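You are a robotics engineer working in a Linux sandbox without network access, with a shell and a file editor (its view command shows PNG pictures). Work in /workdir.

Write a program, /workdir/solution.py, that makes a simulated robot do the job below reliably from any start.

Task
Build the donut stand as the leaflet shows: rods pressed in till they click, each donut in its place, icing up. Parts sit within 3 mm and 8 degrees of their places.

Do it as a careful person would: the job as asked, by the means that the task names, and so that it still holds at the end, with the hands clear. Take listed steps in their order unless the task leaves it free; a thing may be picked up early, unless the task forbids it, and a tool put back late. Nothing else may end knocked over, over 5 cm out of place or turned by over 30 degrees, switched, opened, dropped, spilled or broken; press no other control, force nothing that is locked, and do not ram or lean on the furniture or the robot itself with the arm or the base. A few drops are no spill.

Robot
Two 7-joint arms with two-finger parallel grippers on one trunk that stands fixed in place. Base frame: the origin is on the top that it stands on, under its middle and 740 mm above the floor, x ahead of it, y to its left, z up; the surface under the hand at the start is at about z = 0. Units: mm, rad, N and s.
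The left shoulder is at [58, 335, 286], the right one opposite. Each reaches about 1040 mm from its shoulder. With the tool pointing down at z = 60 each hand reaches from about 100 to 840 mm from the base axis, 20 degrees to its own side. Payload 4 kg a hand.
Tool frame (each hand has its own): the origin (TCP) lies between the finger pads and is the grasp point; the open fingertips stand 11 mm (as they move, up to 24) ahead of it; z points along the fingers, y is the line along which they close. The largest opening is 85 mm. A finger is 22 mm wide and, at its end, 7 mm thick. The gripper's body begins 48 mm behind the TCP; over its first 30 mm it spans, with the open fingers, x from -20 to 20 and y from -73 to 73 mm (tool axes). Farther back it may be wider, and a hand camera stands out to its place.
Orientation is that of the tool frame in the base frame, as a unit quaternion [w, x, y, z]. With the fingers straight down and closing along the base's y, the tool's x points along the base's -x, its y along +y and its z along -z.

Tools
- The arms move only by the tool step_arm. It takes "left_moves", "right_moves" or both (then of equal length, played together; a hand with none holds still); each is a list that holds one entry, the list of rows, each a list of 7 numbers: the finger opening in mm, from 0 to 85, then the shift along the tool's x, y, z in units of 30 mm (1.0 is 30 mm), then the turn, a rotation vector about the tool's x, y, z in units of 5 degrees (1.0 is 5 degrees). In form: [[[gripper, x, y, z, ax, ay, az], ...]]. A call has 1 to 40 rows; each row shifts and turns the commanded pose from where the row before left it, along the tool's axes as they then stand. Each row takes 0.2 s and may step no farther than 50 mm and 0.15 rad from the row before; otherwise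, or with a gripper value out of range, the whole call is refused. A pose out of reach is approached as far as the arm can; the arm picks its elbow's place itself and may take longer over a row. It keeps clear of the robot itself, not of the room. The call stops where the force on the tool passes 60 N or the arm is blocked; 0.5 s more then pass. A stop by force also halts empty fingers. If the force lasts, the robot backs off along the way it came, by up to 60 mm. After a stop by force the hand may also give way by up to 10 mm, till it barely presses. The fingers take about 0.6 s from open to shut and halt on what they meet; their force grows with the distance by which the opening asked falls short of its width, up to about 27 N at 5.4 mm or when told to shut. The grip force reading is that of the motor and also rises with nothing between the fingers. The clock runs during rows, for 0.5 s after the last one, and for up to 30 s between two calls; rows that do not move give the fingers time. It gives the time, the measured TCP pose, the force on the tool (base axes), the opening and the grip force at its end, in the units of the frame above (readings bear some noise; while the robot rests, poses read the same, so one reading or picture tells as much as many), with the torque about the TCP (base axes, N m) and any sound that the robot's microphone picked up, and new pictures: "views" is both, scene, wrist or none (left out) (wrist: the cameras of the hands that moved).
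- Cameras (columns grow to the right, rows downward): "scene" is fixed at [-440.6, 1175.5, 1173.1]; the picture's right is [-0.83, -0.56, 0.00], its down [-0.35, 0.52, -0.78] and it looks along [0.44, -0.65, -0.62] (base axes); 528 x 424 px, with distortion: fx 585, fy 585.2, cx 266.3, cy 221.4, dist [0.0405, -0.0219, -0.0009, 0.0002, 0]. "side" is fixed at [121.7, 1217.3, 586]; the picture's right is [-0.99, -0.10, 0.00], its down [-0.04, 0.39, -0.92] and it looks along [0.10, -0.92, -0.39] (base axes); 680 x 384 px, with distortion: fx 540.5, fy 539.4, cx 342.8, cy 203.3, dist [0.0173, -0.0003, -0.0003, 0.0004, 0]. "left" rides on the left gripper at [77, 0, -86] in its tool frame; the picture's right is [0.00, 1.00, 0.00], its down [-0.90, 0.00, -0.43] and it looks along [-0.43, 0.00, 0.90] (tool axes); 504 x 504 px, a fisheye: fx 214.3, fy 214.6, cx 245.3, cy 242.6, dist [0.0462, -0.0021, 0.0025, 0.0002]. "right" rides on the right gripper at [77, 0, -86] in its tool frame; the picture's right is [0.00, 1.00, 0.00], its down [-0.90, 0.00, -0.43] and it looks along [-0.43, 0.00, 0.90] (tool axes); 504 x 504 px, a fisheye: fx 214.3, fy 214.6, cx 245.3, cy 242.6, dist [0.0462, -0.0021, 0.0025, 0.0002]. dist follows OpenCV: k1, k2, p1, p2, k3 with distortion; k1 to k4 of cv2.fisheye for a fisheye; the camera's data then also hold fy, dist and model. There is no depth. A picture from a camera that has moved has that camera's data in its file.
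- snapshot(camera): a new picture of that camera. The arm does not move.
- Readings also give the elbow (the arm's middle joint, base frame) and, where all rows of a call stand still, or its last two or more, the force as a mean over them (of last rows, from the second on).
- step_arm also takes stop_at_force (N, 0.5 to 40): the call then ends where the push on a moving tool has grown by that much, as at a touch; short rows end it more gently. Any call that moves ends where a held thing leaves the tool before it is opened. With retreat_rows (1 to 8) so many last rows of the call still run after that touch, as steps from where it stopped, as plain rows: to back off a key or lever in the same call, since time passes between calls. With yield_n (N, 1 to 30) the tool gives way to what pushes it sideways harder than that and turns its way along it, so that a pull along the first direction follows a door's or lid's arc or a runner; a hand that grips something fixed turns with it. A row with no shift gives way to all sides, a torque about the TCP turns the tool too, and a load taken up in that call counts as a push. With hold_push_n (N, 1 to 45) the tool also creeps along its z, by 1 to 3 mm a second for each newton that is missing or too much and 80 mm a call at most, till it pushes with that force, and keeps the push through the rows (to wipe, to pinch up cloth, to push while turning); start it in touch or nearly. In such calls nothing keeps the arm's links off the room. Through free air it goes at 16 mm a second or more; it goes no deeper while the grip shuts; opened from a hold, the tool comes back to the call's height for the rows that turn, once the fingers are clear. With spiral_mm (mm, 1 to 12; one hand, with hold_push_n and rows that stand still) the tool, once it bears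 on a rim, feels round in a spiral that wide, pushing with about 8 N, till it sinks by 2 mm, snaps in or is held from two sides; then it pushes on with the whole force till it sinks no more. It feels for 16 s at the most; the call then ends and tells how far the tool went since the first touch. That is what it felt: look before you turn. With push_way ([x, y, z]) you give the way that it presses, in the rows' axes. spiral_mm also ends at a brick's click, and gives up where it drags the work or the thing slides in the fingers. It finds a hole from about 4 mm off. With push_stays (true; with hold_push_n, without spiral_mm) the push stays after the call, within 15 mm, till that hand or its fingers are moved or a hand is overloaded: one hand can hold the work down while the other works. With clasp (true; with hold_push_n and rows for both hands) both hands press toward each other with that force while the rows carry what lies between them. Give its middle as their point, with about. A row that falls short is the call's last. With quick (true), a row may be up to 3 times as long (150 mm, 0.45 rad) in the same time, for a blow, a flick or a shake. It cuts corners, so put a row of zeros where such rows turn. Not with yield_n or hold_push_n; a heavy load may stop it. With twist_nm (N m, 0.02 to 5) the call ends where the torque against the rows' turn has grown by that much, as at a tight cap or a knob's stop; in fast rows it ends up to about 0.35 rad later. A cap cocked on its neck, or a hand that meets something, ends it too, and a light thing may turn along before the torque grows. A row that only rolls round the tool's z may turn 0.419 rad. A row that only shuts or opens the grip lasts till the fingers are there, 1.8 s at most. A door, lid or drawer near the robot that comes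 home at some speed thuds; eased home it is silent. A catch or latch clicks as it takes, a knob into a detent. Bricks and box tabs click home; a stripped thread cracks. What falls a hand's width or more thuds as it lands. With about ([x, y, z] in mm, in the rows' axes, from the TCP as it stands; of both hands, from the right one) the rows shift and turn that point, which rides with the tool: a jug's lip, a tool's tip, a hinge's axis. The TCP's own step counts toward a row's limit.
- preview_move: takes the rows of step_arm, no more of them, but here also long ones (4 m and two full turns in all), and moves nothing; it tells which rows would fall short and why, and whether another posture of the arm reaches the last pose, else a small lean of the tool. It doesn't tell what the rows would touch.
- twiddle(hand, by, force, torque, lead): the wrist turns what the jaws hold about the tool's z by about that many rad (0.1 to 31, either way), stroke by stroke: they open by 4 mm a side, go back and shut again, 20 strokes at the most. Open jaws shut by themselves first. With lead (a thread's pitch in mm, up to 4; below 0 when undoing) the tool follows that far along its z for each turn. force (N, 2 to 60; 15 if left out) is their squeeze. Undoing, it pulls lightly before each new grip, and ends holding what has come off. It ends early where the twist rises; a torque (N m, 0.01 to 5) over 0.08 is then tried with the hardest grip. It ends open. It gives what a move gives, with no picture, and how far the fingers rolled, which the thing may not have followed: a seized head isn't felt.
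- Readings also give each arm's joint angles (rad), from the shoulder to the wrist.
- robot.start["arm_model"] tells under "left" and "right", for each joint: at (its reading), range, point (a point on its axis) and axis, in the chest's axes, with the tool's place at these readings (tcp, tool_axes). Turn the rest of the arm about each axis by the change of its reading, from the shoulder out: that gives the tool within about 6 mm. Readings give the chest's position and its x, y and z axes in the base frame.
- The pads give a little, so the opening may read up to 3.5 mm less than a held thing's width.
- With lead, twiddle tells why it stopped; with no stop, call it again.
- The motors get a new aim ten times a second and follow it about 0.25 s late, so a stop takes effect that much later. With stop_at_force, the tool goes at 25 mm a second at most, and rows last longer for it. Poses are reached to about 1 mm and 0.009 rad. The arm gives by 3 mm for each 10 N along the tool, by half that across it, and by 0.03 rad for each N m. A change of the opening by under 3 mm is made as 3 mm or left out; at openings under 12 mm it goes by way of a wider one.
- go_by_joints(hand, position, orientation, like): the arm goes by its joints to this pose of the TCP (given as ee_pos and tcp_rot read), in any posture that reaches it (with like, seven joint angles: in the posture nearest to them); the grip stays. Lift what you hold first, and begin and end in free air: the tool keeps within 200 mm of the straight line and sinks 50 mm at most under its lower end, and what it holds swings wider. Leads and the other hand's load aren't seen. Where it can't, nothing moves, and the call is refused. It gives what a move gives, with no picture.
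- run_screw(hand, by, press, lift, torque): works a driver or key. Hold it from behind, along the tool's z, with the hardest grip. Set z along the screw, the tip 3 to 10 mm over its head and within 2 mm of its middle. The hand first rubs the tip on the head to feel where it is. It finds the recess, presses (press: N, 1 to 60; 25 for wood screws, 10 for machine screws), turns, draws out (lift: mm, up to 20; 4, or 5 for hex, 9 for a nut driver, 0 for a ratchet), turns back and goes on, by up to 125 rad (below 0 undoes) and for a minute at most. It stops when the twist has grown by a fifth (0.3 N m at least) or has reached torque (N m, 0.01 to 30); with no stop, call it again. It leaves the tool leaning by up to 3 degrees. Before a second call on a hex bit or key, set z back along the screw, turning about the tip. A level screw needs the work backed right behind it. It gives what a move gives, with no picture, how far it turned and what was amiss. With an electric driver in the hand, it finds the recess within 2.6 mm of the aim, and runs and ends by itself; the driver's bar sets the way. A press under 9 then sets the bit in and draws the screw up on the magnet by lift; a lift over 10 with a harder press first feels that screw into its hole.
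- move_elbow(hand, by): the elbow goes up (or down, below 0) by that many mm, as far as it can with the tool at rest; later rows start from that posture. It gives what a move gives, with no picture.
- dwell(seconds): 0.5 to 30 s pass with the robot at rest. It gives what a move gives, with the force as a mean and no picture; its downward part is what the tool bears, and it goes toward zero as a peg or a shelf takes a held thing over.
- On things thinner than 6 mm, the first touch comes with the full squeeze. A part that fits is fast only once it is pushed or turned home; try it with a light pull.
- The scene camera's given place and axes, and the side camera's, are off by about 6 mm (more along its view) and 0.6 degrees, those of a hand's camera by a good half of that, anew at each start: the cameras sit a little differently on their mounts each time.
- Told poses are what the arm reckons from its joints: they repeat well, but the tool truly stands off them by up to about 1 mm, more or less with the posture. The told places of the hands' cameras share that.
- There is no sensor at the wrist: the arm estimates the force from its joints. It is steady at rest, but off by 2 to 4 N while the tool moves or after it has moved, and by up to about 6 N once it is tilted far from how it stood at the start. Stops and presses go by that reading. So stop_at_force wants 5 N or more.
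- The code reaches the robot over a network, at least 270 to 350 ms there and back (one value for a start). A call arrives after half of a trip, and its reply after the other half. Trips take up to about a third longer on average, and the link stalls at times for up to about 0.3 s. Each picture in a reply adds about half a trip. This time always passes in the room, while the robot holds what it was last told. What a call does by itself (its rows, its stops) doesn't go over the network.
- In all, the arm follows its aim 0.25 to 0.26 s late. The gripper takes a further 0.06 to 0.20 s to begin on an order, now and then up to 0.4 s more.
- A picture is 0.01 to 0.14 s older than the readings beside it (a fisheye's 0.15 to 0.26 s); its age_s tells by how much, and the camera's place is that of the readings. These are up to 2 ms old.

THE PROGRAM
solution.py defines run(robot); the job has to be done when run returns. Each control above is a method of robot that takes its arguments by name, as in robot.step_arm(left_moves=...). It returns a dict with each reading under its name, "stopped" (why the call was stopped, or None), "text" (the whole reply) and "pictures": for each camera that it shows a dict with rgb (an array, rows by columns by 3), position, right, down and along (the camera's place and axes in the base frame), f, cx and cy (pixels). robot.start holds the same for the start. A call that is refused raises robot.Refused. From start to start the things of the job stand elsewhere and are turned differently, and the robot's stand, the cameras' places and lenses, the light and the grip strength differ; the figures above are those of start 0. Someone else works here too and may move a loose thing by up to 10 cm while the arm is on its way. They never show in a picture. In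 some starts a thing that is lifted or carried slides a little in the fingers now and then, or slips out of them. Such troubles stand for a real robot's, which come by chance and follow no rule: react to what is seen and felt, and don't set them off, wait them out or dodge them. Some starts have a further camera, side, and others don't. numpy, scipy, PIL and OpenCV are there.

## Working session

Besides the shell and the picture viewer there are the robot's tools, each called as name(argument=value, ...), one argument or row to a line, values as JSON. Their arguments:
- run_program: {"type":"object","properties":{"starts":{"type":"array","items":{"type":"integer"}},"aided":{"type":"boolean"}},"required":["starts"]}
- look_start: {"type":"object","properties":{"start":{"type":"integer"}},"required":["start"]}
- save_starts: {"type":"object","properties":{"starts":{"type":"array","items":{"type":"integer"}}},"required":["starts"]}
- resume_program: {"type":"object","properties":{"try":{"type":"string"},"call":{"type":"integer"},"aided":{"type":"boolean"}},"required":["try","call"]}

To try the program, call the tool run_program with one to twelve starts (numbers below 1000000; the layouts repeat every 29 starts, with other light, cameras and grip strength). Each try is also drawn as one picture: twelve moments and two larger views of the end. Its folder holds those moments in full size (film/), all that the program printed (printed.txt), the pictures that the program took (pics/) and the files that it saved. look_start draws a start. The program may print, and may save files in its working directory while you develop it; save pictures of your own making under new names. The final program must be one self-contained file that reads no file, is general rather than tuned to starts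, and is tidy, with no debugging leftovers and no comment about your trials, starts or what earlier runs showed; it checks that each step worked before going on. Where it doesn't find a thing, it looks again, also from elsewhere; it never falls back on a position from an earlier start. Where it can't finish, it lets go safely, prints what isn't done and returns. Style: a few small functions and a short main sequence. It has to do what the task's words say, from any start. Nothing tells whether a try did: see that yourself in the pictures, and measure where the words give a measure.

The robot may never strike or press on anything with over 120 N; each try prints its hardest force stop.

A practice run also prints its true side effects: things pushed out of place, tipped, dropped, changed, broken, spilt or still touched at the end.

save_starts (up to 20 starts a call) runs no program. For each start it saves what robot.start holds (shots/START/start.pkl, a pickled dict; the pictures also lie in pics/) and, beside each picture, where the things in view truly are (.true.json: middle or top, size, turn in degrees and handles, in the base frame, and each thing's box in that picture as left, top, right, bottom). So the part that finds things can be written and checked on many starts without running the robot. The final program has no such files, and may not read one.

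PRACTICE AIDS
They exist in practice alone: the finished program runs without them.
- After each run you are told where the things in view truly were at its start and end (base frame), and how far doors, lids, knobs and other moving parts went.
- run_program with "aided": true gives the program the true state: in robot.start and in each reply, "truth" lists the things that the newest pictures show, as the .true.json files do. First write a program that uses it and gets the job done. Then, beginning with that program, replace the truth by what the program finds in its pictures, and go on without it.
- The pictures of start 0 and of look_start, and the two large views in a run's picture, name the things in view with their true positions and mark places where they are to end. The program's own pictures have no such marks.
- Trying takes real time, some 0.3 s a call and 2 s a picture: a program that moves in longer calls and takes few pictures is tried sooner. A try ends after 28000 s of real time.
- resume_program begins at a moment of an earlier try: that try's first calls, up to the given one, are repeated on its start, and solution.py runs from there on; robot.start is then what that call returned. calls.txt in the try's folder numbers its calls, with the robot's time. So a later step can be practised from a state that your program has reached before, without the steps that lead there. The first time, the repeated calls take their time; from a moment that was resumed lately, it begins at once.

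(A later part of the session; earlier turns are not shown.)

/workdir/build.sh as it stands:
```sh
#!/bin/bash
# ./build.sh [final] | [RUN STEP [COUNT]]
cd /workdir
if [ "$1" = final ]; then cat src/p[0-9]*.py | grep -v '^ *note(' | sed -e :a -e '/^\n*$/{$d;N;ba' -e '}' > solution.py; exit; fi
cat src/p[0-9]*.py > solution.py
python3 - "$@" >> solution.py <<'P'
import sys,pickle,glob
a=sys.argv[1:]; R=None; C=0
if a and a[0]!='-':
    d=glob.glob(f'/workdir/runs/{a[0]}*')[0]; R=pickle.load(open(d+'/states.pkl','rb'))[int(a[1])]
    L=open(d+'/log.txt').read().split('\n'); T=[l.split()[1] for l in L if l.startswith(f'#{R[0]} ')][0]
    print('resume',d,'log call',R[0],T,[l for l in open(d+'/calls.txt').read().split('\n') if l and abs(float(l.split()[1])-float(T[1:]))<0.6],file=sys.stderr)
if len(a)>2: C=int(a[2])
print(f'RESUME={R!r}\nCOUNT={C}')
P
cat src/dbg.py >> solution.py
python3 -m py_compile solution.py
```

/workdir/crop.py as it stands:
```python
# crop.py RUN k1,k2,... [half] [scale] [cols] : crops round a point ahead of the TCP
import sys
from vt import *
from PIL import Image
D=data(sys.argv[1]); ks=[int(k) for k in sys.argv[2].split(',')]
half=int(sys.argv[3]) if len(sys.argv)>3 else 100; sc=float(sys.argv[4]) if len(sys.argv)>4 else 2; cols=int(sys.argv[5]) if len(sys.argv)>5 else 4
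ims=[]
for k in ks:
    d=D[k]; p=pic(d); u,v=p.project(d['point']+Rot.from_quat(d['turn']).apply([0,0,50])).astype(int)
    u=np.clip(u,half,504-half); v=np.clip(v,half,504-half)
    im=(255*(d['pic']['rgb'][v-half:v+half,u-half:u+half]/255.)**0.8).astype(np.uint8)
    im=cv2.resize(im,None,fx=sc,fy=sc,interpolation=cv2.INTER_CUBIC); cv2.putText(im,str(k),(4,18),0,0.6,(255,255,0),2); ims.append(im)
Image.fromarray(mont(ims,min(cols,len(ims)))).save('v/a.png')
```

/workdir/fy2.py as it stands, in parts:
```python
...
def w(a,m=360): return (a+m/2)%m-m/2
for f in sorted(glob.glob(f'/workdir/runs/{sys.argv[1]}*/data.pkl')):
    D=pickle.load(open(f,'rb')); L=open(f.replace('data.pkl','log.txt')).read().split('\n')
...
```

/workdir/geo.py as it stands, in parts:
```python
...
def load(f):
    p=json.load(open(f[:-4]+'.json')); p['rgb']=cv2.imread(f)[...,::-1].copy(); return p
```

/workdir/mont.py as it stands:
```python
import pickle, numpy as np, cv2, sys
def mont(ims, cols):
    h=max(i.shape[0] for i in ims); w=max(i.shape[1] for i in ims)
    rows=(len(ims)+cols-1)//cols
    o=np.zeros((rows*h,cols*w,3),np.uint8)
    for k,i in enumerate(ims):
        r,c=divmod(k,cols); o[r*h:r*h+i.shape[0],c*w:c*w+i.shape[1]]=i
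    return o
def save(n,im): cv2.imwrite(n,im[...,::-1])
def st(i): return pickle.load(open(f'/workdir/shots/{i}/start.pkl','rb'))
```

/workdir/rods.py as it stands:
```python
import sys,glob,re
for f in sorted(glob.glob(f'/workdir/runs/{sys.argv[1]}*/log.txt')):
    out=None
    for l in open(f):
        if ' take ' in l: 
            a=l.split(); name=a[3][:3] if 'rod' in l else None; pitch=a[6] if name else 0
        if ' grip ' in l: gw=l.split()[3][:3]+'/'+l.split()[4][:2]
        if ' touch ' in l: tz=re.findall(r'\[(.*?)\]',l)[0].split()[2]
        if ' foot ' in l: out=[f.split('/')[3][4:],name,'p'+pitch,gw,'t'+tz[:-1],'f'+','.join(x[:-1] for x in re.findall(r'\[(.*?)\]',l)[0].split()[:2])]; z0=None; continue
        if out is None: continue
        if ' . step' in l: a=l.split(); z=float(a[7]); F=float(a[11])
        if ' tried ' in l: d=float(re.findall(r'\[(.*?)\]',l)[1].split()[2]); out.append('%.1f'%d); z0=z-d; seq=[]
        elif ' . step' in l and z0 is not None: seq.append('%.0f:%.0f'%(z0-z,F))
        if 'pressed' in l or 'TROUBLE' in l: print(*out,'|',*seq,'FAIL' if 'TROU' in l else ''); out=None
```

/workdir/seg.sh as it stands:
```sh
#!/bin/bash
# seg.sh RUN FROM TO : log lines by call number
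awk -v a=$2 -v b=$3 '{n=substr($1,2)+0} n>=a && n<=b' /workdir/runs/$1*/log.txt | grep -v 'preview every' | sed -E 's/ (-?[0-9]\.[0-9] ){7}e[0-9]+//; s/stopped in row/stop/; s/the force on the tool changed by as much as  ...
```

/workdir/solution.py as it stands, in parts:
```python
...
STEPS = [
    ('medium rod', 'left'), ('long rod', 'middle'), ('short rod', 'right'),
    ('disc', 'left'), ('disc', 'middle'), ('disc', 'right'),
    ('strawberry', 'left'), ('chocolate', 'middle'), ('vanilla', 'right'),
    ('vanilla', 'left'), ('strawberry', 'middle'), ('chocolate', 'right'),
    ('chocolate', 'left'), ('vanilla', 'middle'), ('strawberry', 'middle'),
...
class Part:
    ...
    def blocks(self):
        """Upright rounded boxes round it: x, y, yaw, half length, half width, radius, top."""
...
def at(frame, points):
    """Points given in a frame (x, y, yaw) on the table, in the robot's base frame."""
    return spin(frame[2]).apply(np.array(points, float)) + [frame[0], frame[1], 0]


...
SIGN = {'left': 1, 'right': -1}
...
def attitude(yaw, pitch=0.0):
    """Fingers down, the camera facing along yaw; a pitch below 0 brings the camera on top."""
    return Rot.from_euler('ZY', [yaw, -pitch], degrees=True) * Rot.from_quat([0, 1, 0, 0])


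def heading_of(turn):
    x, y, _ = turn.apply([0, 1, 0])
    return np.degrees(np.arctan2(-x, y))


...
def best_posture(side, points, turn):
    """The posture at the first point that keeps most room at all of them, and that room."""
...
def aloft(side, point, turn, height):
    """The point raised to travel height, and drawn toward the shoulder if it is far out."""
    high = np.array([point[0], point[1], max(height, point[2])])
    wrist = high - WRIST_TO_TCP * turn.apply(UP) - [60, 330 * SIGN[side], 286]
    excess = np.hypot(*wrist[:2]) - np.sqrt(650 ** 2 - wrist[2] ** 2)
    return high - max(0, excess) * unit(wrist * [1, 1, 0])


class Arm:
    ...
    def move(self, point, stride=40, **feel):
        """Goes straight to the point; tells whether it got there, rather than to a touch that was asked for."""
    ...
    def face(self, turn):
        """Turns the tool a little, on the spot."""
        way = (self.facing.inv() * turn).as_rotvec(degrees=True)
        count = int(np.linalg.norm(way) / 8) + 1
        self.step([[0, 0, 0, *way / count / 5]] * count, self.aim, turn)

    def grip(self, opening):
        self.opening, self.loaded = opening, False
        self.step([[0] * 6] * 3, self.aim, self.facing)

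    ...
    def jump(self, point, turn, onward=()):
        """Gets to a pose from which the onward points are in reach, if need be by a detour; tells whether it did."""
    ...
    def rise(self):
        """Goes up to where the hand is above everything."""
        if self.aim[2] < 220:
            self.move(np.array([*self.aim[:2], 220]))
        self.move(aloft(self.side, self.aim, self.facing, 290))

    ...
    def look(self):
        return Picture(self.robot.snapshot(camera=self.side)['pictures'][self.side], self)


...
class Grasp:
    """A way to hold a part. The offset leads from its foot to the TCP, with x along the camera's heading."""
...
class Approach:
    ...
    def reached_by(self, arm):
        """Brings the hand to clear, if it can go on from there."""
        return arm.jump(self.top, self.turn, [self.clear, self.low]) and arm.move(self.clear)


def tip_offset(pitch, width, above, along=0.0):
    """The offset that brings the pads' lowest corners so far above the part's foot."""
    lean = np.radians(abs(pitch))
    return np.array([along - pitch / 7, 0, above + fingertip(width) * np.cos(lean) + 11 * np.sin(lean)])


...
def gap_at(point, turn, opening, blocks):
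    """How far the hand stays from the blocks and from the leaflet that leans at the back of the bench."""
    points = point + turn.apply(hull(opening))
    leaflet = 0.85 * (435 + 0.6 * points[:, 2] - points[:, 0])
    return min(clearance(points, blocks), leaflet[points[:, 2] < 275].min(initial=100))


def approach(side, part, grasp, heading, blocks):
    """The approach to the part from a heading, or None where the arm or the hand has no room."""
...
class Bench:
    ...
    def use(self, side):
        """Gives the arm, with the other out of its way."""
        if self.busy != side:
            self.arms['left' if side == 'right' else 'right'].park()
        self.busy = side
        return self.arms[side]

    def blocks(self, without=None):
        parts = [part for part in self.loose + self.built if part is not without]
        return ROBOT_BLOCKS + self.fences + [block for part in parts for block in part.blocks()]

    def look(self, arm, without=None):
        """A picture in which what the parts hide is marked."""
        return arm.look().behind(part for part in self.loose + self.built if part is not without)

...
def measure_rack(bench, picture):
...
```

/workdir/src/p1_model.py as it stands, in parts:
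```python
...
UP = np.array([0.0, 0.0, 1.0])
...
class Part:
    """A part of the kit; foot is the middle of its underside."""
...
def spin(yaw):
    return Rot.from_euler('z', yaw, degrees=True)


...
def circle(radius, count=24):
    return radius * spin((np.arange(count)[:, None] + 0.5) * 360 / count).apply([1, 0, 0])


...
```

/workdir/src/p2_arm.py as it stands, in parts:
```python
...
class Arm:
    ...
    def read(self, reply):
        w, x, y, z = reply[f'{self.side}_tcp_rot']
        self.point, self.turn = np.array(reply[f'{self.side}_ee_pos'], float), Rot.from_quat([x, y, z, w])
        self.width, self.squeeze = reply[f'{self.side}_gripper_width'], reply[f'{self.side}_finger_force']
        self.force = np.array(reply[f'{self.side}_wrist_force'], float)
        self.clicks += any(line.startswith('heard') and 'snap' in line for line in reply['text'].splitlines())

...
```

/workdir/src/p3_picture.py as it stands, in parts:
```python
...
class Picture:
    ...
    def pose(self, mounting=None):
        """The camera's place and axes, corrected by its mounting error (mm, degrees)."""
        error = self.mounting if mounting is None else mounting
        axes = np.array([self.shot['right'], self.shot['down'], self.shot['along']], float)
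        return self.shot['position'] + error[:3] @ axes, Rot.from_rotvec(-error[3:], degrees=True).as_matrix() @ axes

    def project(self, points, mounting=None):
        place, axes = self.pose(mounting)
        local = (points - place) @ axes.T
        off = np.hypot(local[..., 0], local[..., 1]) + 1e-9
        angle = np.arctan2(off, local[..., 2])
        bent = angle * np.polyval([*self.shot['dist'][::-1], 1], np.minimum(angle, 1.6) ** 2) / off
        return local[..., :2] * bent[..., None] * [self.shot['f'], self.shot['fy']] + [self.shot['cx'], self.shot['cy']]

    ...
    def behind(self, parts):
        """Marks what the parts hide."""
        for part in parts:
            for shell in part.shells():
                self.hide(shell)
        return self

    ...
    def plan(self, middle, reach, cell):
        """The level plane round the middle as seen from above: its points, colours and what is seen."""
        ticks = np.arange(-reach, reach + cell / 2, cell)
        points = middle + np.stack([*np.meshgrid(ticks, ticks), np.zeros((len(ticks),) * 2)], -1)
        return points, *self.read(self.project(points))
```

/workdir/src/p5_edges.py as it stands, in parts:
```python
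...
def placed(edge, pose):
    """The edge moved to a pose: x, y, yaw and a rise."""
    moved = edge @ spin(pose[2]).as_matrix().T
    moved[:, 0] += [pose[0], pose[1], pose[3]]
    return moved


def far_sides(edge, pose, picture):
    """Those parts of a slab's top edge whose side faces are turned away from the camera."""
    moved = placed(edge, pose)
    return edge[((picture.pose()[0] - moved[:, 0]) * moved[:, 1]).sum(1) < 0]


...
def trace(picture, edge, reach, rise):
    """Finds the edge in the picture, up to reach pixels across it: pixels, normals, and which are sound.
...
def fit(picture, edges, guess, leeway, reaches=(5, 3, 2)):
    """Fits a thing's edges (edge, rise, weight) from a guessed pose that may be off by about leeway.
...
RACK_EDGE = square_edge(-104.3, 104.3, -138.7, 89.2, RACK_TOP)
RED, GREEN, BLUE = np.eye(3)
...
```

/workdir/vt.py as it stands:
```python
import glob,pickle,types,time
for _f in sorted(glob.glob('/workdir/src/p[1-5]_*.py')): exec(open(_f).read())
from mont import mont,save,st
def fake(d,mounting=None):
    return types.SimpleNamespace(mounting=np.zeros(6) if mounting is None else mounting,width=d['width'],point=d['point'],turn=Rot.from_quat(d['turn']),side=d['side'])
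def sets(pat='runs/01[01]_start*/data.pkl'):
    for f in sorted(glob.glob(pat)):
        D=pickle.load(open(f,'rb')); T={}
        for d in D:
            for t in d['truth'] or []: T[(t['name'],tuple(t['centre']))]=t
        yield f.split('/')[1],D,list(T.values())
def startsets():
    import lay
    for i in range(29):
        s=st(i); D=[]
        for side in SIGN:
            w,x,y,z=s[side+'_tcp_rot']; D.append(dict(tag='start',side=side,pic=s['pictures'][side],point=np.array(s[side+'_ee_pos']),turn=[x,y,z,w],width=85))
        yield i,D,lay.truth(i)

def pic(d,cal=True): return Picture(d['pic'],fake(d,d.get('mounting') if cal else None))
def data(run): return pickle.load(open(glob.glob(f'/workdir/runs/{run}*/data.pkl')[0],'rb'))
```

View /workdir/v/a.png

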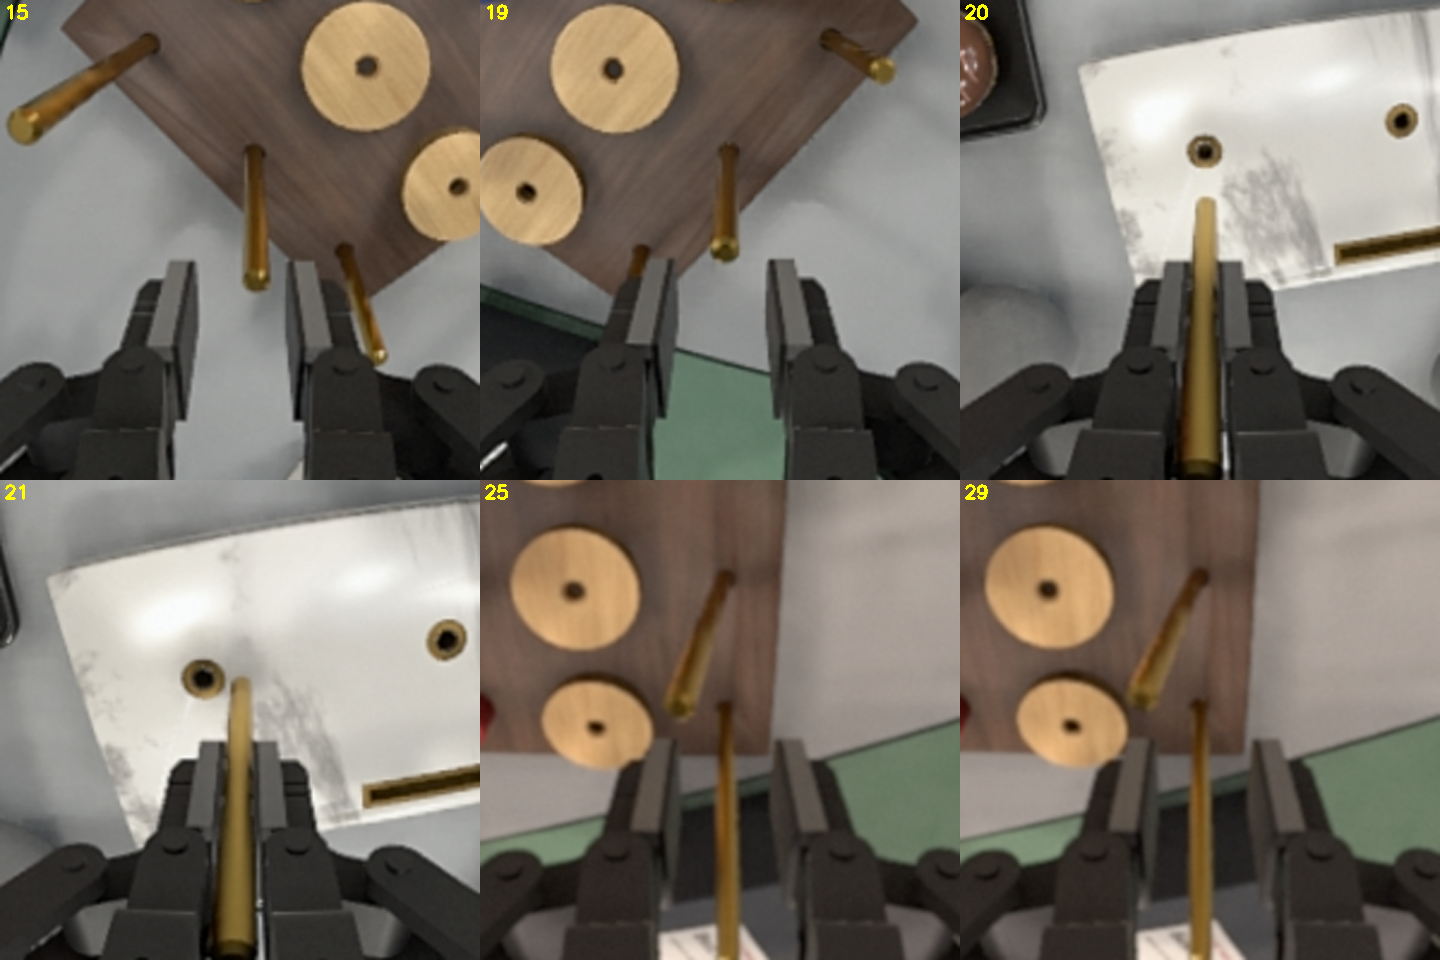

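```bash
cd /workdir && cat > t8.py <<'E'
from vt import *
from PIL import Image
ims=[]
for run,ns in (('023_start15',(106,138)),('023_start11',None)):
    D=data(run); L=open(glob.glob(f'runs/{run}*/log.txt')[0]).read().split('\n')
    if ns is None: ns=[int(l.split()[0][1:]) for l in L if ' rack [' in l and float(l.split()[-1])<0.6][:1]
    for n in ns:
        d=[d for d in D if d['n']==n][0]; p=pic(d).behind([Part(*q) for q in d['loose']+d['built']])
        guess=[*d['rack'],0]; e=placed(far_sides(RACK_EDGE,guess,p),guess)
        px,nr,sound,seen=trace(p,e,4,BLUE); im=d['pic']['rgb'].copy()
        for q,a,b in zip(px,sound,seen):
            if b: cv2.circle(im,tuple(q.round().astype(int).tolist()),1,(0,255,0) if a else (255,0,0),-1)
        print(run,n,sound.sum(),seen.sum(),len(e)); ims.append(im)
Image.fromarray(np.hstack(ims)).save('v/a.png')
E
python3 t8.py
```

```text
023_start15 106 8 8 110
023_start15 138 37 37 163
023_start11 104 8 8 110
```

View /workdir/v/a.png

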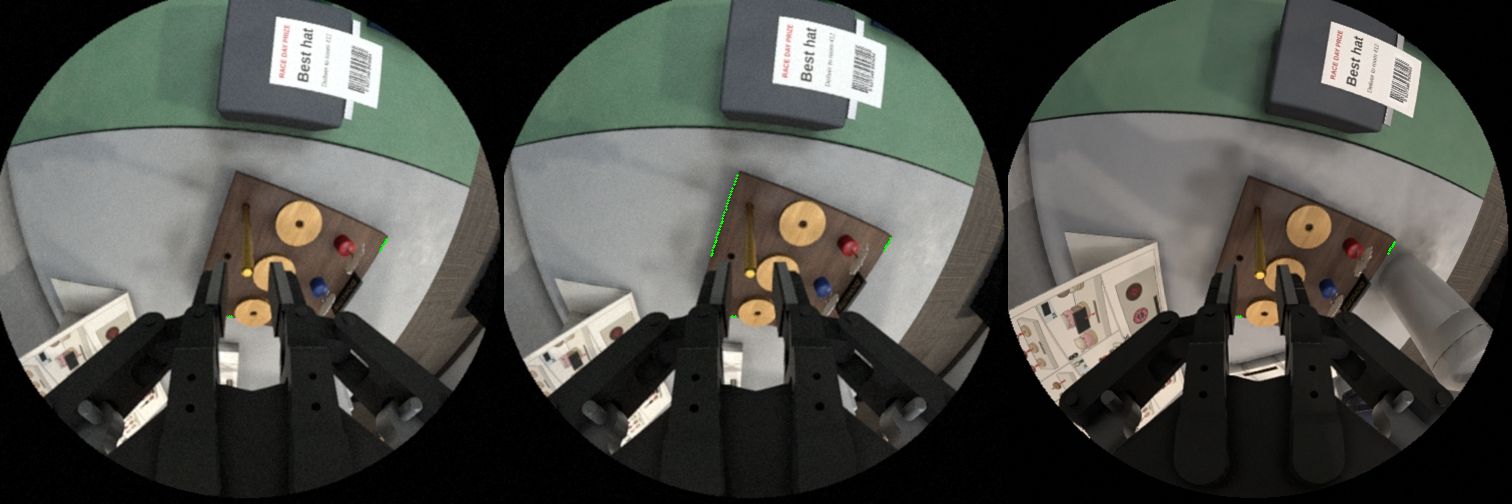

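```bash
cd /workdir
cat > t9.py <<'E'
from vt import *
def silhouette(edge,pose,picture):
    moved=placed(edge,pose); edge=edge.copy()
    edge[((picture.pose()[0]-moved[:,0])*moved[:,1]).sum(1)>0,0,2]=0
    return edge
R=[]
for f in sorted(glob.glob('runs/023*/data.pkl')):
    D=pickle.load(open(f,'rb')); L=open(f.replace('data.pkl','log.txt')).read().split('\n')
    ns=[int(l.split()[0][1:]) for l in L if ' rack [' in l]; A=[];B=[];S=[]
    for n in ns:
        d=[d for d in D if d['n']==n][0]; p=pic(d).behind([Part(*q) for q in d['loose']+d['built']]); g=[*d['rack'],0]
        a,sa=fit(p,[(far_sides(RACK_EDGE,g,p),BLUE,1)],g,[4,4,2,.5],(7,4,2))
        b,sb=fit(p,[(silhouette(RACK_EDGE,g,p),BLUE,1)],g,[4,4,2,.5],(7,4,2))
        A.append(a);B.append(b);S.append(sb)
    print(f.split('/')[1],len(ns),'far sd',np.std(A,0).round(2),'sil sd',np.std(B,0).round(2),'mean diff',(np.mean(B,0)-np.mean(A,0)).round(2),'min share %.2f'%min(S))
E
python3 t9.py
cat > t10.py <<'E'
from vt import *
from PIL import Image
ims=[]
for f in sorted(glob.glob('runs/02[03]*/data.pkl')):
    D=pickle.load(open(f,'rb')); L=open(f.replace('data.pkl','log.txt')).read().split('\n')
    ns=[int(l.split()[0][1:]) for l in L if ' rack [' in l]
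    for n in ns:
        d=[d for d in D if d['n']==n][0]
        if 'rod' not in d['step'][0]: continue
        p=pic(d); part=Part(*[q for q in d['loose'] if q[0]==d['step'][0]][0])
        pts,rgb,seen=p.plan(part.foot+part.height*UP,20,0.5)
        y=np.log((rgb[...,0]+rgb[...,1]+10)/(2*rgb[...,2]+10))
        ims.append(np.vstack([np.clip(rgb*1.2,0,255).astype(np.uint8),np.repeat(np.clip(y*170*seen,0,255).astype(np.uint8)[...,None],3,2)]))
print(len(ims)); Image.fromarray(mont(ims,20)).save('v/a.png')
E
python3 t10.py
```

```text
023_start10 7 far sd [0.87 0.88 0.15 0.2 ] sil sd [0.91 0.48 0.17 0.32] mean diff [-0.05  0.12  0.01 -0.06] min share 0.99
023_start11 4 far sd [1.34 0.81 0.3  0.12] sil sd [0.64 0.46 0.06 0.27] mean diff [-0.98  0.41  0.19  0.14] min share 0.95
023_start12 5 far sd [0.87 0.39 0.07 0.29] sil sd [0.87 0.39 0.07 0.29] mean diff [0. 0. 0. 0.] min share 0.98
023_start13 3 far sd [0.27 0.9  0.06 0.08] sil sd [0.26 0.89 0.07 0.11] mean diff [-0.07 -0.01 -0.03 -0.02] min share 0.97
023_start14 7 far sd [1.16 1.19 0.1  0.32] sil sd [1.19 0.51 0.09 0.36] mean diff [-0.02 -0.36  0.01 -0.06] min share 0.94
023_start15 5 far sd [0.22 0.98 0.05 0.33] sil sd [0.5  0.67 0.03 0.33] mean diff [0.55 0.47 0.01 0.14] min share 1.00
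023_start16 7 far sd [0.64 0.86 0.07 0.37] sil sd [0.62 0.68 0.1  0.4 ] mean diff [-0.2  -0.28 -0.    0.  ] min share 0.99
023_start17 3 far sd [0.18 0.35 0.03 0.17] sil sd [0.29 0.37 0.06 0.16] mean diff [ 0.1  -0.04  0.04  0.  ] min share 1.00
023_start18 7 far sd [0.59 1.11 0.05 0.46] sil sd [0.57 0.83 0.05 0.36] mean diff [-0.01 -0.59  0.01 -0.07] min share 0.99
023_start9 7 far sd [0.44 1.44 0.04 0.64] sil sd [0.4  1.11 0.04 0.66] mean diff [ 0.01 -0.05  0.01 -0.03] min share 0.97
58
```

View /workdir/v/a.png

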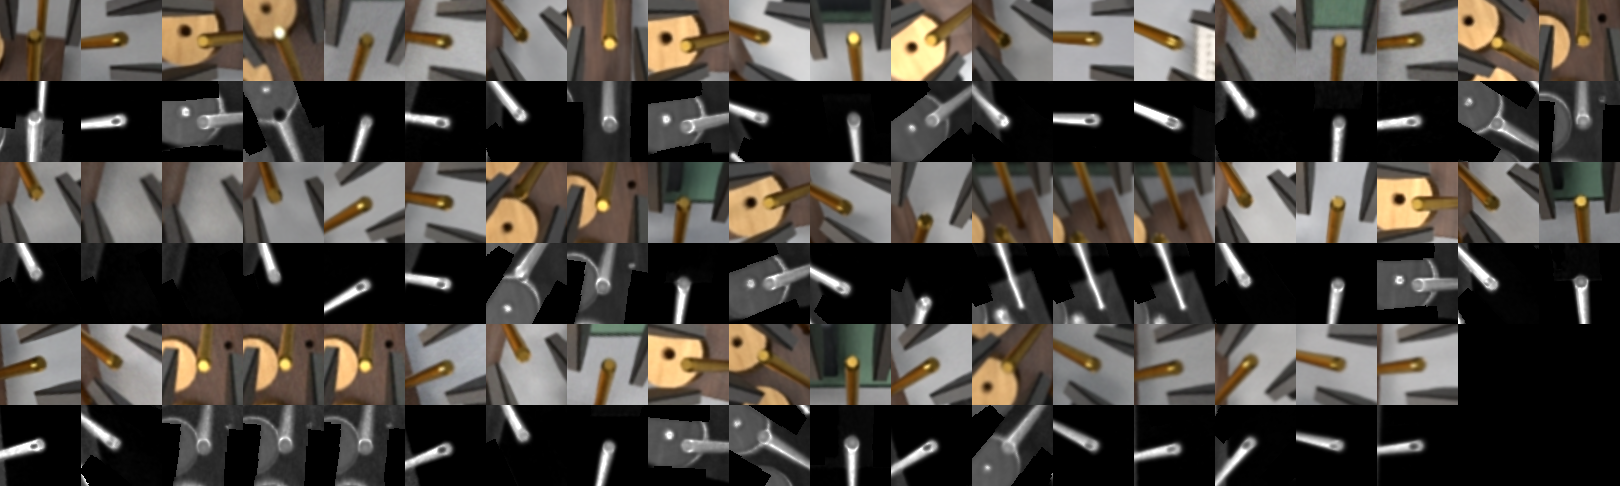

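```bash
cd /workdir && ./build.sh - 0 0 && cat >> solution.py <<'E'

def _rel(arm,name):
    arm.look(); t=[t for t in _S['truth'] if name in t['name']][0]
    return t,(heading_of(arm.turn)-t['yaw']+90)%180-90
def do_step(b,name,place):
    if (name,place)!=STEPS[0]: return
    out=open('exp.txt','w')
    for name in ('rose','horseshoe'):
        part=[p for p in b.loose if p.name==name][0]; g=Grasp(0,tip_offset(0,23,11),23,14)
        opts=[(max(w.cost for w in ws),side,h0,ws[0]) for side in SIGN for h0 in (0,180) for ws in [[approach(side,part,g,h0+d,b.blocks(part)) for d in (0,-30,30)]] if all(ws)]
        if not opts: print('no way',name); continue
        _,side,h0,way=min(opts,key=lambda o:o[0]); arm=b.use(side); arm.grip(37); way.reached_by(arm)
        arm.move(way.low+70*UP); measure_rack(b,b.look(arm)); low=part.foot+g.offset
        for h in (0,4,8,11.25,15,19,22.5,26,30,-4,-11.25,-15,-22.5):
            t,_=_rel(arm,name); 
            if abs((t['yaw']-part.yaw+180)%360-180)>25 and (t['yaw']-part.yaw+180)%360-180>0: h=-abs(h)
            arm.face(attitude(t['yaw']+h0+h)); arm.move(arm.aim+low-arm.point,10); arm.move(arm.aim+low-arm.point,10)
            arm.grip(0); arm.move(low+4*UP,4); r1=_rel(arm,name)[1]; w1=arm.width; f=arm.squeeze
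            arm.move(low-11*UP,2); F=arm.force[2]; arm.move(low,4); r2=_rel(arm,name)[1]; w2=arm.width
            arm.face(attitude(heading_of(arm.facing)+(part.yaw-_rel(arm,name)[0]['yaw']+180)%360-180))
            arm.move(low-4*UP,2,stop_at_force=6); arm.grip(37); arm.move(low+10*UP)
            print(name,h,'rel %.1f -> %.1f'%(r1,r2),'w',w1,w2,'grip %.0f push %.0f'%(f,F),file=out,flush=True)
        arm.move(way.clear); arm.rise()
E
python3 -m py_compile solution.py
```

```text
(no output)
```

run_program(
  starts=[1,9],
  aided=true,
)

```text
start 1: the program ran to its end; ended at 428 s after 270 calls; force stops 0; side effects: none; picture: runs/026_start1/film.png
truly, at the start (base frame, mm): marble base middle [266.0, -164.0, 12.0], turned 18.0 degrees; oak disc middle [330.0, -381.0, 26.0], turned -84.0 degrees; strawberry ring donut middle [209.0, 213.0, 18.0], turned -124.0 degrees; vanilla ring donut middle [288.0, 220.0, 18.0], turned -77.0 degrees; chocolate ring donut middle [131.0, 207.0, 18.0], turned -30.0 degrees; horseshoe finial middle [260.0, -393.0, 52.0], turned -84.0 degrees; oak disc middle [338.0, -455.0, 26.0], turned -84.0 degrees; chocolate ring donut middle [137.0, 128.0, 18.0], turned 158.0 degrees; strawberry ring donut middle [216.0, 135.0, 18.0], turned -155.0 degrees; vanilla ring donut middle [295.0, 141.0, 18.0], turned -108.0 degrees; strawberry ring donut middle [223.0, 56.0, 18.0], turned -61.0 degrees; trophy finial middle [268.0, -463.0, 51.0], turned -84.0 degrees; oak disc middle [346.0, -530.0, 26.0], turned -84.0 degrees; vanilla ring donut middle [302.0, 63.0, 18.0], turned 127.0 degrees; chocolate ring donut middle [144.0, 49.0, 18.0], turned 174.0 degrees; rose finial middle [275.0, -533.0, 51.0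], turned -84.0 degrees
truly, at the end (base frame, mm): marble base middle [266.0, -164.0, 12.0], turned 18.0 degrees; oak disc middle [330.0, -380.0, 26.0], turned -84.0 degrees; strawberry ring donut middle [209.0, 213.0, 18.0], turned -124.0 degrees; vanilla ring donut middle [288.0, 220.0, 18.0], turned -77.0 degrees; chocolate ring donut middle [131.0, 207.0, 18.0], turned -30.0 degrees; horseshoe finial middle [261.0, -392.0, 52.0], turned -84.0 degrees; oak disc middle [338.0, -455.0, 26.0], turned -84.0 degrees; chocolate ring donut middle [137.0, 128.0, 18.0], turned 158.0 degrees; strawberry ring donut middle [216.0, 135.0, 18.0], turned -155.0 degrees; vanilla ring donut middle [295.0, 141.0, 18.0], turned -108.0 degrees; strawberry ring donut middle [223.0, 56.0, 18.0], turned -61.0 degrees; trophy finial middle [268.0, -462.0, 51.0], turned -84.0 degrees; oak disc middle [346.0, -529.0, 26.0], turned -84.0 degrees; vanilla ring donut middle [302.0, 63.0, 18.0], turned 127.0 degrees; chocolate ring donut middle [144.0, 49.0, 18.0], turned 174.0 degrees; rose finial middle [277.0, -532.0, 51.0], turned -83.0 degrees
no way horseshoe
The donut stand is built.

start 9: the program ran to its end; ended at 709 s after 475 calls; force stops 0; side effects: none; picture: runs/026_start9/film.png
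truly, at the start (base frame, mm): marble base middle [268.0, -34.0, 12.0], turned -159.0 degrees; oak disc middle [353.0, -244.0, 26.0], turned -87.0 degrees; strawberry ring donut middle [300.0, 306.0, 18.0], turned -132.0 degrees; vanilla ring donut middle [378.0, 302.0, 18.0], turned -85.0 degrees; chocolate ring donut middle [221.0, 310.0, 18.0], turned -38.0 degrees; horseshoe finial middle [284.0, -252.0, 52.0], turned -87.0 degrees; oak disc middle [357.0, -319.0, 26.0], turned -87.0 degrees; chocolate ring donut middle [216.0, 231.0, 18.0], turned 150.0 degrees; strawberry ring donut middle [295.0, 227.0, 18.0], turned -163.0 degrees; vanilla ring donut middle [374.0, 223.0, 18.0], turned -116.0 degrees; strawberry ring donut middle [291.0, 148.0, 18.0], turned -69.0 degrees; trophy finial middle [287.0, -322.0, 51.0], turned -87.0 degrees; oak disc middle [360.0, -394.0, 26.0], turned -87.0 degrees; vanilla ring donut middle [370.0, 144.0, 18.0], turned 119.0 degrees; chocolate ring donut middle [212.0, 152.0, 18.0], turned 166.0 degrees; rose finial middle [290.0, -392.0, 51.0], turned -87.0 degrees
truly, at the end (base frame, mm): marble base middle [268.0, -34.0, 12.0], turned -159.0 degrees; oak disc middle [353.0, -243.0, 26.0], turned -88.0 degrees; strawberry ring donut middle [300.0, 306.0, 18.0], turned -132.0 degrees; vanilla ring donut middle [378.0, 302.0, 18.0], turned -85.0 degrees; chocolate ring donut middle [221.0, 310.0, 18.0], turned -38.0 degrees; horseshoe finial middle [284.0, -251.0, 52.0], turned -89.0 degrees; oak disc middle [356.0, -318.0, 26.0], turned -88.0 degrees; chocolate ring donut middle [216.0, 231.0, 18.0], turned 150.0 degrees; strawberry ring donut middle [295.0, 227.0, 18.0], turned -163.0 degrees; vanilla ring donut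 middle [374.0, 223.0, 18.0], turned -116.0 degrees; strawberry ring donut middle [291.0, 148.0, 18.0], turned -69.0 degrees; trophy finial middle [286.0, -321.0, 51.0], turned -88.0 degrees; oak disc middle [359.0, -393.0, 26.0], turned -88.0 degrees; vanilla ring donut middle [370.0, 144.0, 18.0], turned 119.0 degrees; chocolate ring donut middle [212.0, 152.0, 18.0], turned 166.0 degrees; rose finial middle [289.0, -391.0, 51.0], turned -87.0 degrees
The donut stand is built.
```

```bash
cd /workdir && cat runs/026_start1/exp.txt; echo; cat runs/026_start9/exp.txt
```

```text
rose 0 rel 0.1 -> 0.1 w 22.9 22.9 grip 40 push 24
rose 4 rel 7.0 -> 8.0 w 22.9 22.9 grip 40 push 24
rose 8 rel 8.0 -> 9.0 w 22.9 22.9 grip 40 push 25
rose 11.25 rel 11.2 -> 13.1 w 22.9 22.9 grip 40 push 23
rose 15 rel 15.2 -> 16.0 w 22.9 22.9 grip 40 push 23
rose 19 rel 18.0 -> 21.9 w 22.9 22.9 grip 40 push 24
rose 22.5 rel 22.6 -> 22.7 w 22.9 22.9 grip 40 push 25
rose 26 rel 26.0 -> 25.0 w 22.9 22.5 grip 40 push 23
rose 30 rel 30.0 -> 28.9 w 22.9 22.5 grip 40 push 23
rose -4 rel -0.9 -> -0.9 w 22.9 22.9 grip 40 push 23
rose -11.25 rel -12.1 -> -14.1 w 22.9 22.9 grip 39 push 24
rose -15 rel -14.8 -> -16.8 w 22.9 22.9 grip 40 push 24
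rose -22.5 rel -18.7 -> -21.7 w 22.9 22.9 grip 40 push 23

rose 0 rel 1.0 -> 0.9 w 22.7 22.7 grip 22 push 11
rose 4 rel 4.1 -> 4.1 w 22.7 22.7 grip 22 push 12
rose 8 rel 7.9 -> 9.1 w 22.7 22.7 grip 22 push 10
rose 11.25 rel 11.1 -> 12.2 w 22.7 22.3 grip 22 push 12
rose 15 rel 15.1 -> 19.1 w 22.7 22.7 grip 22 push 11
rose 19 rel 19.0 -> 21.0 w 22.7 22.7 grip 22 push 10
rose 22.5 rel 22.6 -> 22.7 w 22.7 22.7 grip 22 push 15
rose 26 rel 29.2 -> 28.2 w 22.7 22.3 grip 22 push 14
rose 30 rel 31.1 -> 29.1 w 22.3 22.3 grip 22 push 13
rose -4 rel -0.8 -> -0.8 w 22.7 22.7 grip 22 push 11
rose -11.25 rel -8.0 -> -9.0 w 22.7 22.7 grip 21 push 11
rose -15 rel -9.8 -> -10.8 w 22.7 22.3 grip 22 push 12
rose -22.5 rel -25.5 -> -25.4 w 22.7 22.3 grip 22 push 14
horseshoe 0 rel -0.1 -> -0.1 w 22.7 22.7 grip 22 push 10
horseshoe 4 rel 4.0 -> 4.0 w 22.7 22.7 grip 22 push 11
horseshoe 8 rel 8.0 -> 9.0 w 22.7 22.7 grip 22 push 13
horseshoe 11.25 rel 13.3 -> 15.3 w 22.7 22.7 grip 23 push 12
horseshoe 15 rel 14.8 -> 16.8 w 22.7 22.7 grip 22 push 10
horseshoe 19 rel 18.9 -> 19.9 w 22.7 22.7 grip 22 push 13
horseshoe 22.5 rel 22.5 -> 22.5 w 22.7 22.7 grip 21 push 14
horseshoe 26 rel 26.1 -> 24.1 w 22.3 22.3 grip 22 push 11
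horseshoe 30 rel 27.8 -> 24.8 w 22.3 22.7 grip 22 push 13
horseshoe -4 rel -4.1 -> -5.1 w 22.7 22.7 grip 22 push 9
horseshoe -11.25 rel -6.3 -> -7.3 w 22.7 22.7 grip 22 push 11
horseshoe -15 rel -14.0 -> -16.1 w 22.7 22.7 grip 22 push 10
horseshoe -22.5 rel -15.4 -> -17.4 w 22.7 22.7 grip 22 push 9
```

```bash
cd /workdir
cat > t11.py <<'E'
from vt import *
from PIL import Image
views={n:[] for n in('rose','horseshoe','trophy')}
for f in sorted(glob.glob('runs/02[03]*/data.pkl')):
    D=pickle.load(open(f,'rb'))
    for d in D:
        if not d['step'] or d['step'][0] not in('disc','rose','horseshoe','trophy','sign'): continue
        for t in d['truth'] or []:
            n=t['name'].split()[0]
            if n in views and t['tilt']==0 and t['centre'][2]<55:
                foot=np.array([*t['centre'][:2],20.]); cam=np.array(d['pic']['position']); v=spin(-t['yaw']).apply(cam-foot-45*UP); r=np.linalg.norm(v)
                if r<210 and -v[1]*0.96+v[2]*0.26>0.42*r: views[n].append((d,foot,t['yaw']))
def rect(p,foot,yaw,off,lean,cell=0.5):
    x,h=np.meshgrid(np.arange(-24,24,cell),np.arange(70,18,-cell))
    P=np.stack([x,off+(h-44)*np.tan(np.radians(lean)),h],-1).reshape(-1,3)
    rgb,seen=p.read(p.project((spin(yaw).apply(P)+foot).reshape(*x.shape,3))); return rgb,seen
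out=[]
for n,V in views.items():
    V=[(pic(d),f,y) for d,f,y in V]; V=[v for v in V if rect(*v,0,15)[1].mean()>0.97][:40]; best=[]
    for off in np.arange(-3,5.1,1):
        for lean in range(6,27,2):
            ims=np.array([rect(*v,off,lean,1)[0] for v in V]); m=np.median(ims/ims.mean((1,2,3),keepdims=True),0).sum(-1)
            best.append((np.hypot(*np.gradient(m))[:44].mean(),off,lean))
    best.sort(reverse=True); print(n,len(V),[(round(float(a),3),float(b),c) for a,b,c in best[:4]])
    out.append(np.median([rect(*v,*best[0][1:],0.125)[0] for v in V],0))
Image.fromarray(np.clip(np.hstack(out)*1.2,0,255).astype(np.uint8)).save('v/a.png')
E
python3 t11.py
```

```text
Traceback (most recent call last):
  File "/workdir/t11.py", line 22, in <module>
    ims=np.array([rect(*v,off,lean,1)[0] for v in V]); m=np.median(ims/ims.mean((1,2,3),keepdims=True),0).sum(-1)
                                                                       ~~~~~~~~^^^^^^^^^^^^^^^^^^^^^^^
numpy.exceptions.AxisError: axis 1 is out of bounds for array of dimension 1
```

```bash
cd /workdir && python3 - <<'E'
import re
s=open('t11.py').read()
s=s.replace("if not d['step'] or d['step'][0] not in('disc','rose','horseshoe','trophy','sign'): continue","if not d['step']: continue")
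s=s.replace("r<210 and -v[1]*0.96+v[2]*0.26>0.42*r","r<260 and -v[1]*0.96+v[2]*0.26>0.33*r").replace("mean()>0.97","mean()>0.9")
s=s.replace("; best=[]","; best=[]; print(n,len(views[n]),len(V))")
open('t11.py','w').write(s)
E
python3 t11.py 2>&1 | tail -8
```

```text
    ims=np.array([rect(*v,off,lean,1)[0] for v in V]); m=np.median(ims/ims.mean((1,2,3),keepdims=True),0).sum(-1)
                                                                       ~~~~~~~~^^^^^^^^^^^^^^^^^^^^^^^
    rcount = _count_reduce_items(arr, axis, keepdims=keepdims, where=where)
    items *= arr.shape[mu.normalize_axis_index(ax, arr.ndim)]
                       ~~~~~~~~~~~~~~~~~~~~~~~^^^^^^^^^^^^^^
numpy.exceptions.AxisError: axis 1 is out of bounds for array of dimension 1
```

```bash
cd /workdir && python3 t11.py 2>&1 | head -3; sed -i 's/rgb,seen=p.read(p.project((spin(yaw).apply(P)+foot).reshape(\*x.shape,3))); return rgb,seen/rgb,seen=p.read(p.project((spin(yaw).apply(P)+foot).reshape(*x.shape,3))); return rgb,seen/' t11.py; python3 - <<'E'
import os; os.chdir('/workdir')
import sys; sys.path.insert(0,'.')
from vt import *
D=data('023_start9')
for k in (30,36,40,44,75,78,81):
    d=D[k]
    for t in d['truth']:
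        if 'finial' in t['name']:
            foot=np.array([*t['centre'][:2],20.]); v=spin(-t['yaw']).apply(np.array(d['pic']['position'])-foot-45*UP); print(k,t['name'],t['tilt'],t['centre'][2],v.round())
E
```

```text
rose 0 0
Traceback (most recent call last):
  File "/workdir/t11.py", line 22, in <module>
30 horseshoe finial 0 52.0 [-237.   85.  250.]
30 trophy finial 0 51.0 [-307.   86.  250.]
30 rose finial 0 51.0 [-377.   87.  250.]
36 horseshoe finial 0 52.0 [148.  64.  94.]
36 trophy finial 0 51.0 [78. 65. 94.]
36 rose finial 0 51.0 [ 8. 65. 94.]
40 horseshoe finial 0 52.0 [-404.   23.   82.]
40 trophy finial 0 51.0 [-474.   24.   82.]
40 rose finial 0 51.0 [-544.   24.   82.]
44 horseshoe finial 0 52.0 [-415.  -53.   83.]
44 trophy finial 0 51.0 [-485.  -52.   83.]
44 rose finial 0 51.0 [-555.  -51.   83.]
75 horseshoe finial 0 52.0 [233.  15. 122.]
75 trophy finial 0 51.0 [163.  16. 122.]
75 rose finial 0 51.0 [ 92.  17. 122.]
78 horseshoe finial 0 52.0 [-92.  19. 123.]
78 trophy finial 0 51.0 [-162.   19.  123.]
78 rose finial 0 126.0 [-96.  98. 123.]
81 horseshoe finial 0 153.0 [257. 297. 138.]
81 trophy finial 0 51.0 [ 74. -16. 138.]
81 rose finial 0 126.0 [-24. 325. 138.]
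```

```bash
cd /workdir && ./build.sh - 0 0 && cat >> solution.py <<'E'

def _rel(arm,name):
    arm.look(); t=[t for t in _S['truth'] if name in t['name']][0]
    return t,(heading_of(arm.turn)-t['yaw']+90)%180-90
def do_step(b,name,place):
    if (name,place)!=STEPS[0]: return
    out=open('exp.txt','w')
    for name in ('rose','horseshoe','trophy'):
        part=[p for p in b.loose if p.name==name][0]; g=Grasp(0,tip_offset(0,5,27),5,25)
        opts=[(w.cost,side,h0,w) for side in SIGN for h0 in (0,180) if (w:=approach(side,part,g,h0,b.blocks(part)))]
        if not opts: print('no way',name); continue
        _,side,h0,way=min(opts,key=lambda o:o[0]); arm=b.use(side); arm.grip(30); way.reached_by(arm)
        arm.move(way.low+70*UP); measure_rack(b,b.look(arm)); low=part.foot+g.offset
        for h,up in ((0,25),(8,12),(-8,0),(0,0)):
            t,_=_rel(arm,name); 
            arm.face(attitude(t['yaw']+h0+h)); arm.move(arm.aim+low+up*UP-arm.point,10,stop_at_force=7); arm.move(arm.aim+low+up*UP-arm.point,10,stop_at_force=7)
            arm.grip(0); t1,r1=_rel(arm,name); w1=arm.width; F=arm.force; z=arm.point[2]-low[2]
            arm.move(arm.aim+(25 if (h,up)==(0,0) else 5)*UP,4); t2,r2=_rel(arm,name); w2=arm.width; c=spin(-t2['yaw']).apply(t2['centre']-arm.point)
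            arm.move(low+(up-1)*UP,2,stop_at_force=7); arm.grip(30); arm.move(low+45*UP); t3,r3=_rel(arm,name)
            print(name,h,up,'z %.1f'%z,'rel %.1f %.1f %.1f'%(r1,r2,r3),'tilt',t1['tilt'],t2['tilt'],t3['tilt'],'w',w1,w2,'F',F,'c',c.round(1),file=out,flush=True)
        arm.move(way.clear); arm.rise()
    for side in SIGN:
        for d,pitch in ((90,0),(90,-25),(270,0),(70,10),(110,10)):
            turn=attitude(b.rack[2]+d,pitch); p=at(b.rack,[0,-70,120])-turn.apply([30,0,20]); arm=b.use(side)
            if best_posture(side,[p],turn)[1]>0 and gap_at(p,turn,30,b.blocks())>8 and arm.jump(aloft(side,p,turn,260),turn,[p]):
                arm.move(p); arm.look(); arm.rise()
E
python3 -m py_compile solution.py
```

```text
(no output)
```

run_program(
  starts=[9],
  aided=true,
)

```text
start 9: the program ran to its end; ended at 470 s after 244 calls; force stops 0; side effects: none; picture: runs/027_start9/film.png
truly, at the start (base frame, mm): marble base middle [268.0, -34.0, 12.0], turned -159.0 degrees; oak disc middle [353.0, -244.0, 26.0], turned -87.0 degrees; strawberry ring donut middle [300.0, 306.0, 18.0], turned -132.0 degrees; vanilla ring donut middle [378.0, 302.0, 18.0], turned -85.0 degrees; chocolate ring donut middle [221.0, 310.0, 18.0], turned -38.0 degrees; horseshoe finial middle [284.0, -252.0, 52.0], turned -87.0 degrees; oak disc middle [357.0, -319.0, 26.0], turned -87.0 degrees; chocolate ring donut middle [216.0, 231.0, 18.0], turned 150.0 degrees; strawberry ring donut middle [295.0, 227.0, 18.0], turned -163.0 degrees; vanilla ring donut middle [374.0, 223.0, 18.0], turned -116.0 degrees; strawberry ring donut middle [291.0, 148.0, 18.0], turned -69.0 degrees; trophy finial middle [287.0, -322.0, 51.0], turned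 -87.0 degrees; oak disc middle [360.0, -394.0, 26.0], turned -87.0 degrees; vanilla ring donut middle [370.0, 144.0, 18.0], turned 119.0 degrees; chocolate ring donut middle [212.0, 152.0, 18.0], turned 166.0 degrees; rose finial middle [290.0, -392.0, 51.0], turned -87.0 degrees
truly, at the end (base frame, mm): marble base middle [268.0, -34.0, 12.0], turned -159.0 degrees; oak disc middle [367.0, -242.0, 26.0], turned -89.0 degrees; strawberry ring donut middle [300.0, 306.0, 18.0], turned -132.0 degrees; vanilla ring donut middle [378.0, 302.0, 18.0], turned -85.0 degrees; chocolate ring donut middle [221.0, 310.0, 18.0], turned -38.0 degrees; horseshoe finial middle [337.0, -212.0, 26.0], turned -1.0 degrees; oak disc middle [369.0, -317.0, 26.0], turned -89.0 degrees; chocolate ring donut middle [216.0, 231.0, 18.0], turned 150.0 degrees; strawberry ring donut middle [295.0, 227.0, 18.0], turned -163.0 degrees; vanilla ring donut middle [374.0, 223.0, 18.0], turned -116.0 degrees; strawberry ring donut middle [291.0, 148.0, 18.0], turned -69.0 degrees; trophy finial middle [300.0, -318.0, 51.0], turned -92.0 degrees; oak disc middle [371.0, -392.0, 26.0], turned -89.0 degrees; vanilla ring donut middle [370.0, 144.0, 18.0], turned 119.0 degrees; chocolate ring donut middle [212.0, 152.0, 18.0], turned 166.0 degrees; rose finial middle [301.0, -389.0, 51.0], turned -91.0 degrees
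Stopped: the left hand did not get to [ 325. -320.  220.] (out of reach). Not done: medium rod (left), long rod (middle), short rod (right), disc (left), disc (middle), disc (right), strawberry (left), chocolate (middle), vanilla (right), vanilla (left), strawberry (middle), chocolate (right), chocolate (left), vanilla (middle), strawberry (middle), rose (right), horseshoe (left), trophy (middle), sign (slot)
```

```bash
cd /workdir && cat runs/027_start9/exp.txt; python3 t11.py 2>&1 | head -0; sed -i "s#runs/02\[03\]\*#runs/027*#" t11.py; python3 t11.py 2>&1 | tail -8
```

```text
rose 0 25 z 25.5 rel -0.0 -0.1 -0.1 tilt 7 7 0 w 2.5 2.5 F [-3.2 -0.4  0.5] c [  1.1  -1.9 -44.8]
rose 8 12 z 11.8 rel 0.1 0.1 0.0 tilt 10 10 0 w 3.6 3.2 F [-4.9 -1.6  3.1] c [  0.8   1.  -30.2]
rose -8 0 z 0.3 rel 1.1 1.1 0.1 tilt 8 9 0 w 5.8 5.8 F [-2.2  0.1 -0.4] c [  0.5   0.9 -19.1]
rose 0 0 z 0.3 rel 1.1 1.1 2.1 tilt 9 9 0 w 5.8 5.0 F [-0.4 -0.5 -0.1] c [  2.    0.5 -19.1]
horseshoe 0 25 z 26.1 rel -0.1 -0.1 0.8 tilt 8 9 0 w 2.9 2.5 F [-0.7 -0.3  0.4] c [ -2.1  -0.9 -44. ]
horseshoe 8 12 z 12.9 rel -0.2 -0.0 1.0 tilt 15 16 0 w 1.1 1.1 F [-4.3 -0.2  1.3] c [ -1.9   2.8 -29.5]
horseshoe -8 0 z 40.0 rel -6.9 -6.9 -87.9 tilt 13 0 108 w 0.0 0.0 F [ 1.  -1.2  1.2] c [ -3.9   8.7 -61.2]
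horseshoe 0 0 z 0.3 rel -0.1 -0.1 -0.1 tilt 108 108 108 w 0.0 0.0 F [-0.3  3.5 -0.2] c [ 46.6  42.7 -70.3]
trophy 0 25 z 25.8 rel -0.1 0.1 1.1 tilt 7 7 0 w 2.5 2.5 F [-1.1  0.1 -0.6] c [ -2.6  -0.4 -45. ]
trophy 8 12 z 12.6 rel -0.2 -0.2 1.1 tilt 11 11 0 w 3.2 3.2 F [-3.  -0.7  0.1] c [ -0.8   1.5 -30.7]
trophy -8 0 z 0.3 rel 0.0 0.0 1.0 tilt 9 9 0 w 6.1 6.1 F [-2.7  2.1 -0.5] c [ -3.    1.7 -18.8]
trophy 0 0 z 1.3 rel 0.0 0.0 1.0 tilt 9 10 0 w 6.1 5.8 F [-1.2  0.4  1.4] c [ -3.    2.  -19.4]
    ims=np.array([rect(*v,off,lean,1)[0] for v in V]); m=np.median(ims/ims.mean((1,2,3),keepdims=True),0).sum(-1)
                                                                       ~~~~~~~~^^^^^^^^^^^^^^^^^^^^^^^
    rcount = _count_reduce_items(arr, axis, keepdims=keepdims, where=where)
    items *= arr.shape[mu.normalize_axis_index(ax, arr.ndim)]
                       ~~~~~~~~~~~~~~~~~~~~~~~^^^^^^^^^^^^^^
numpy.exceptions.AxisError: axis 1 is out of bounds for array of dimension 1
```

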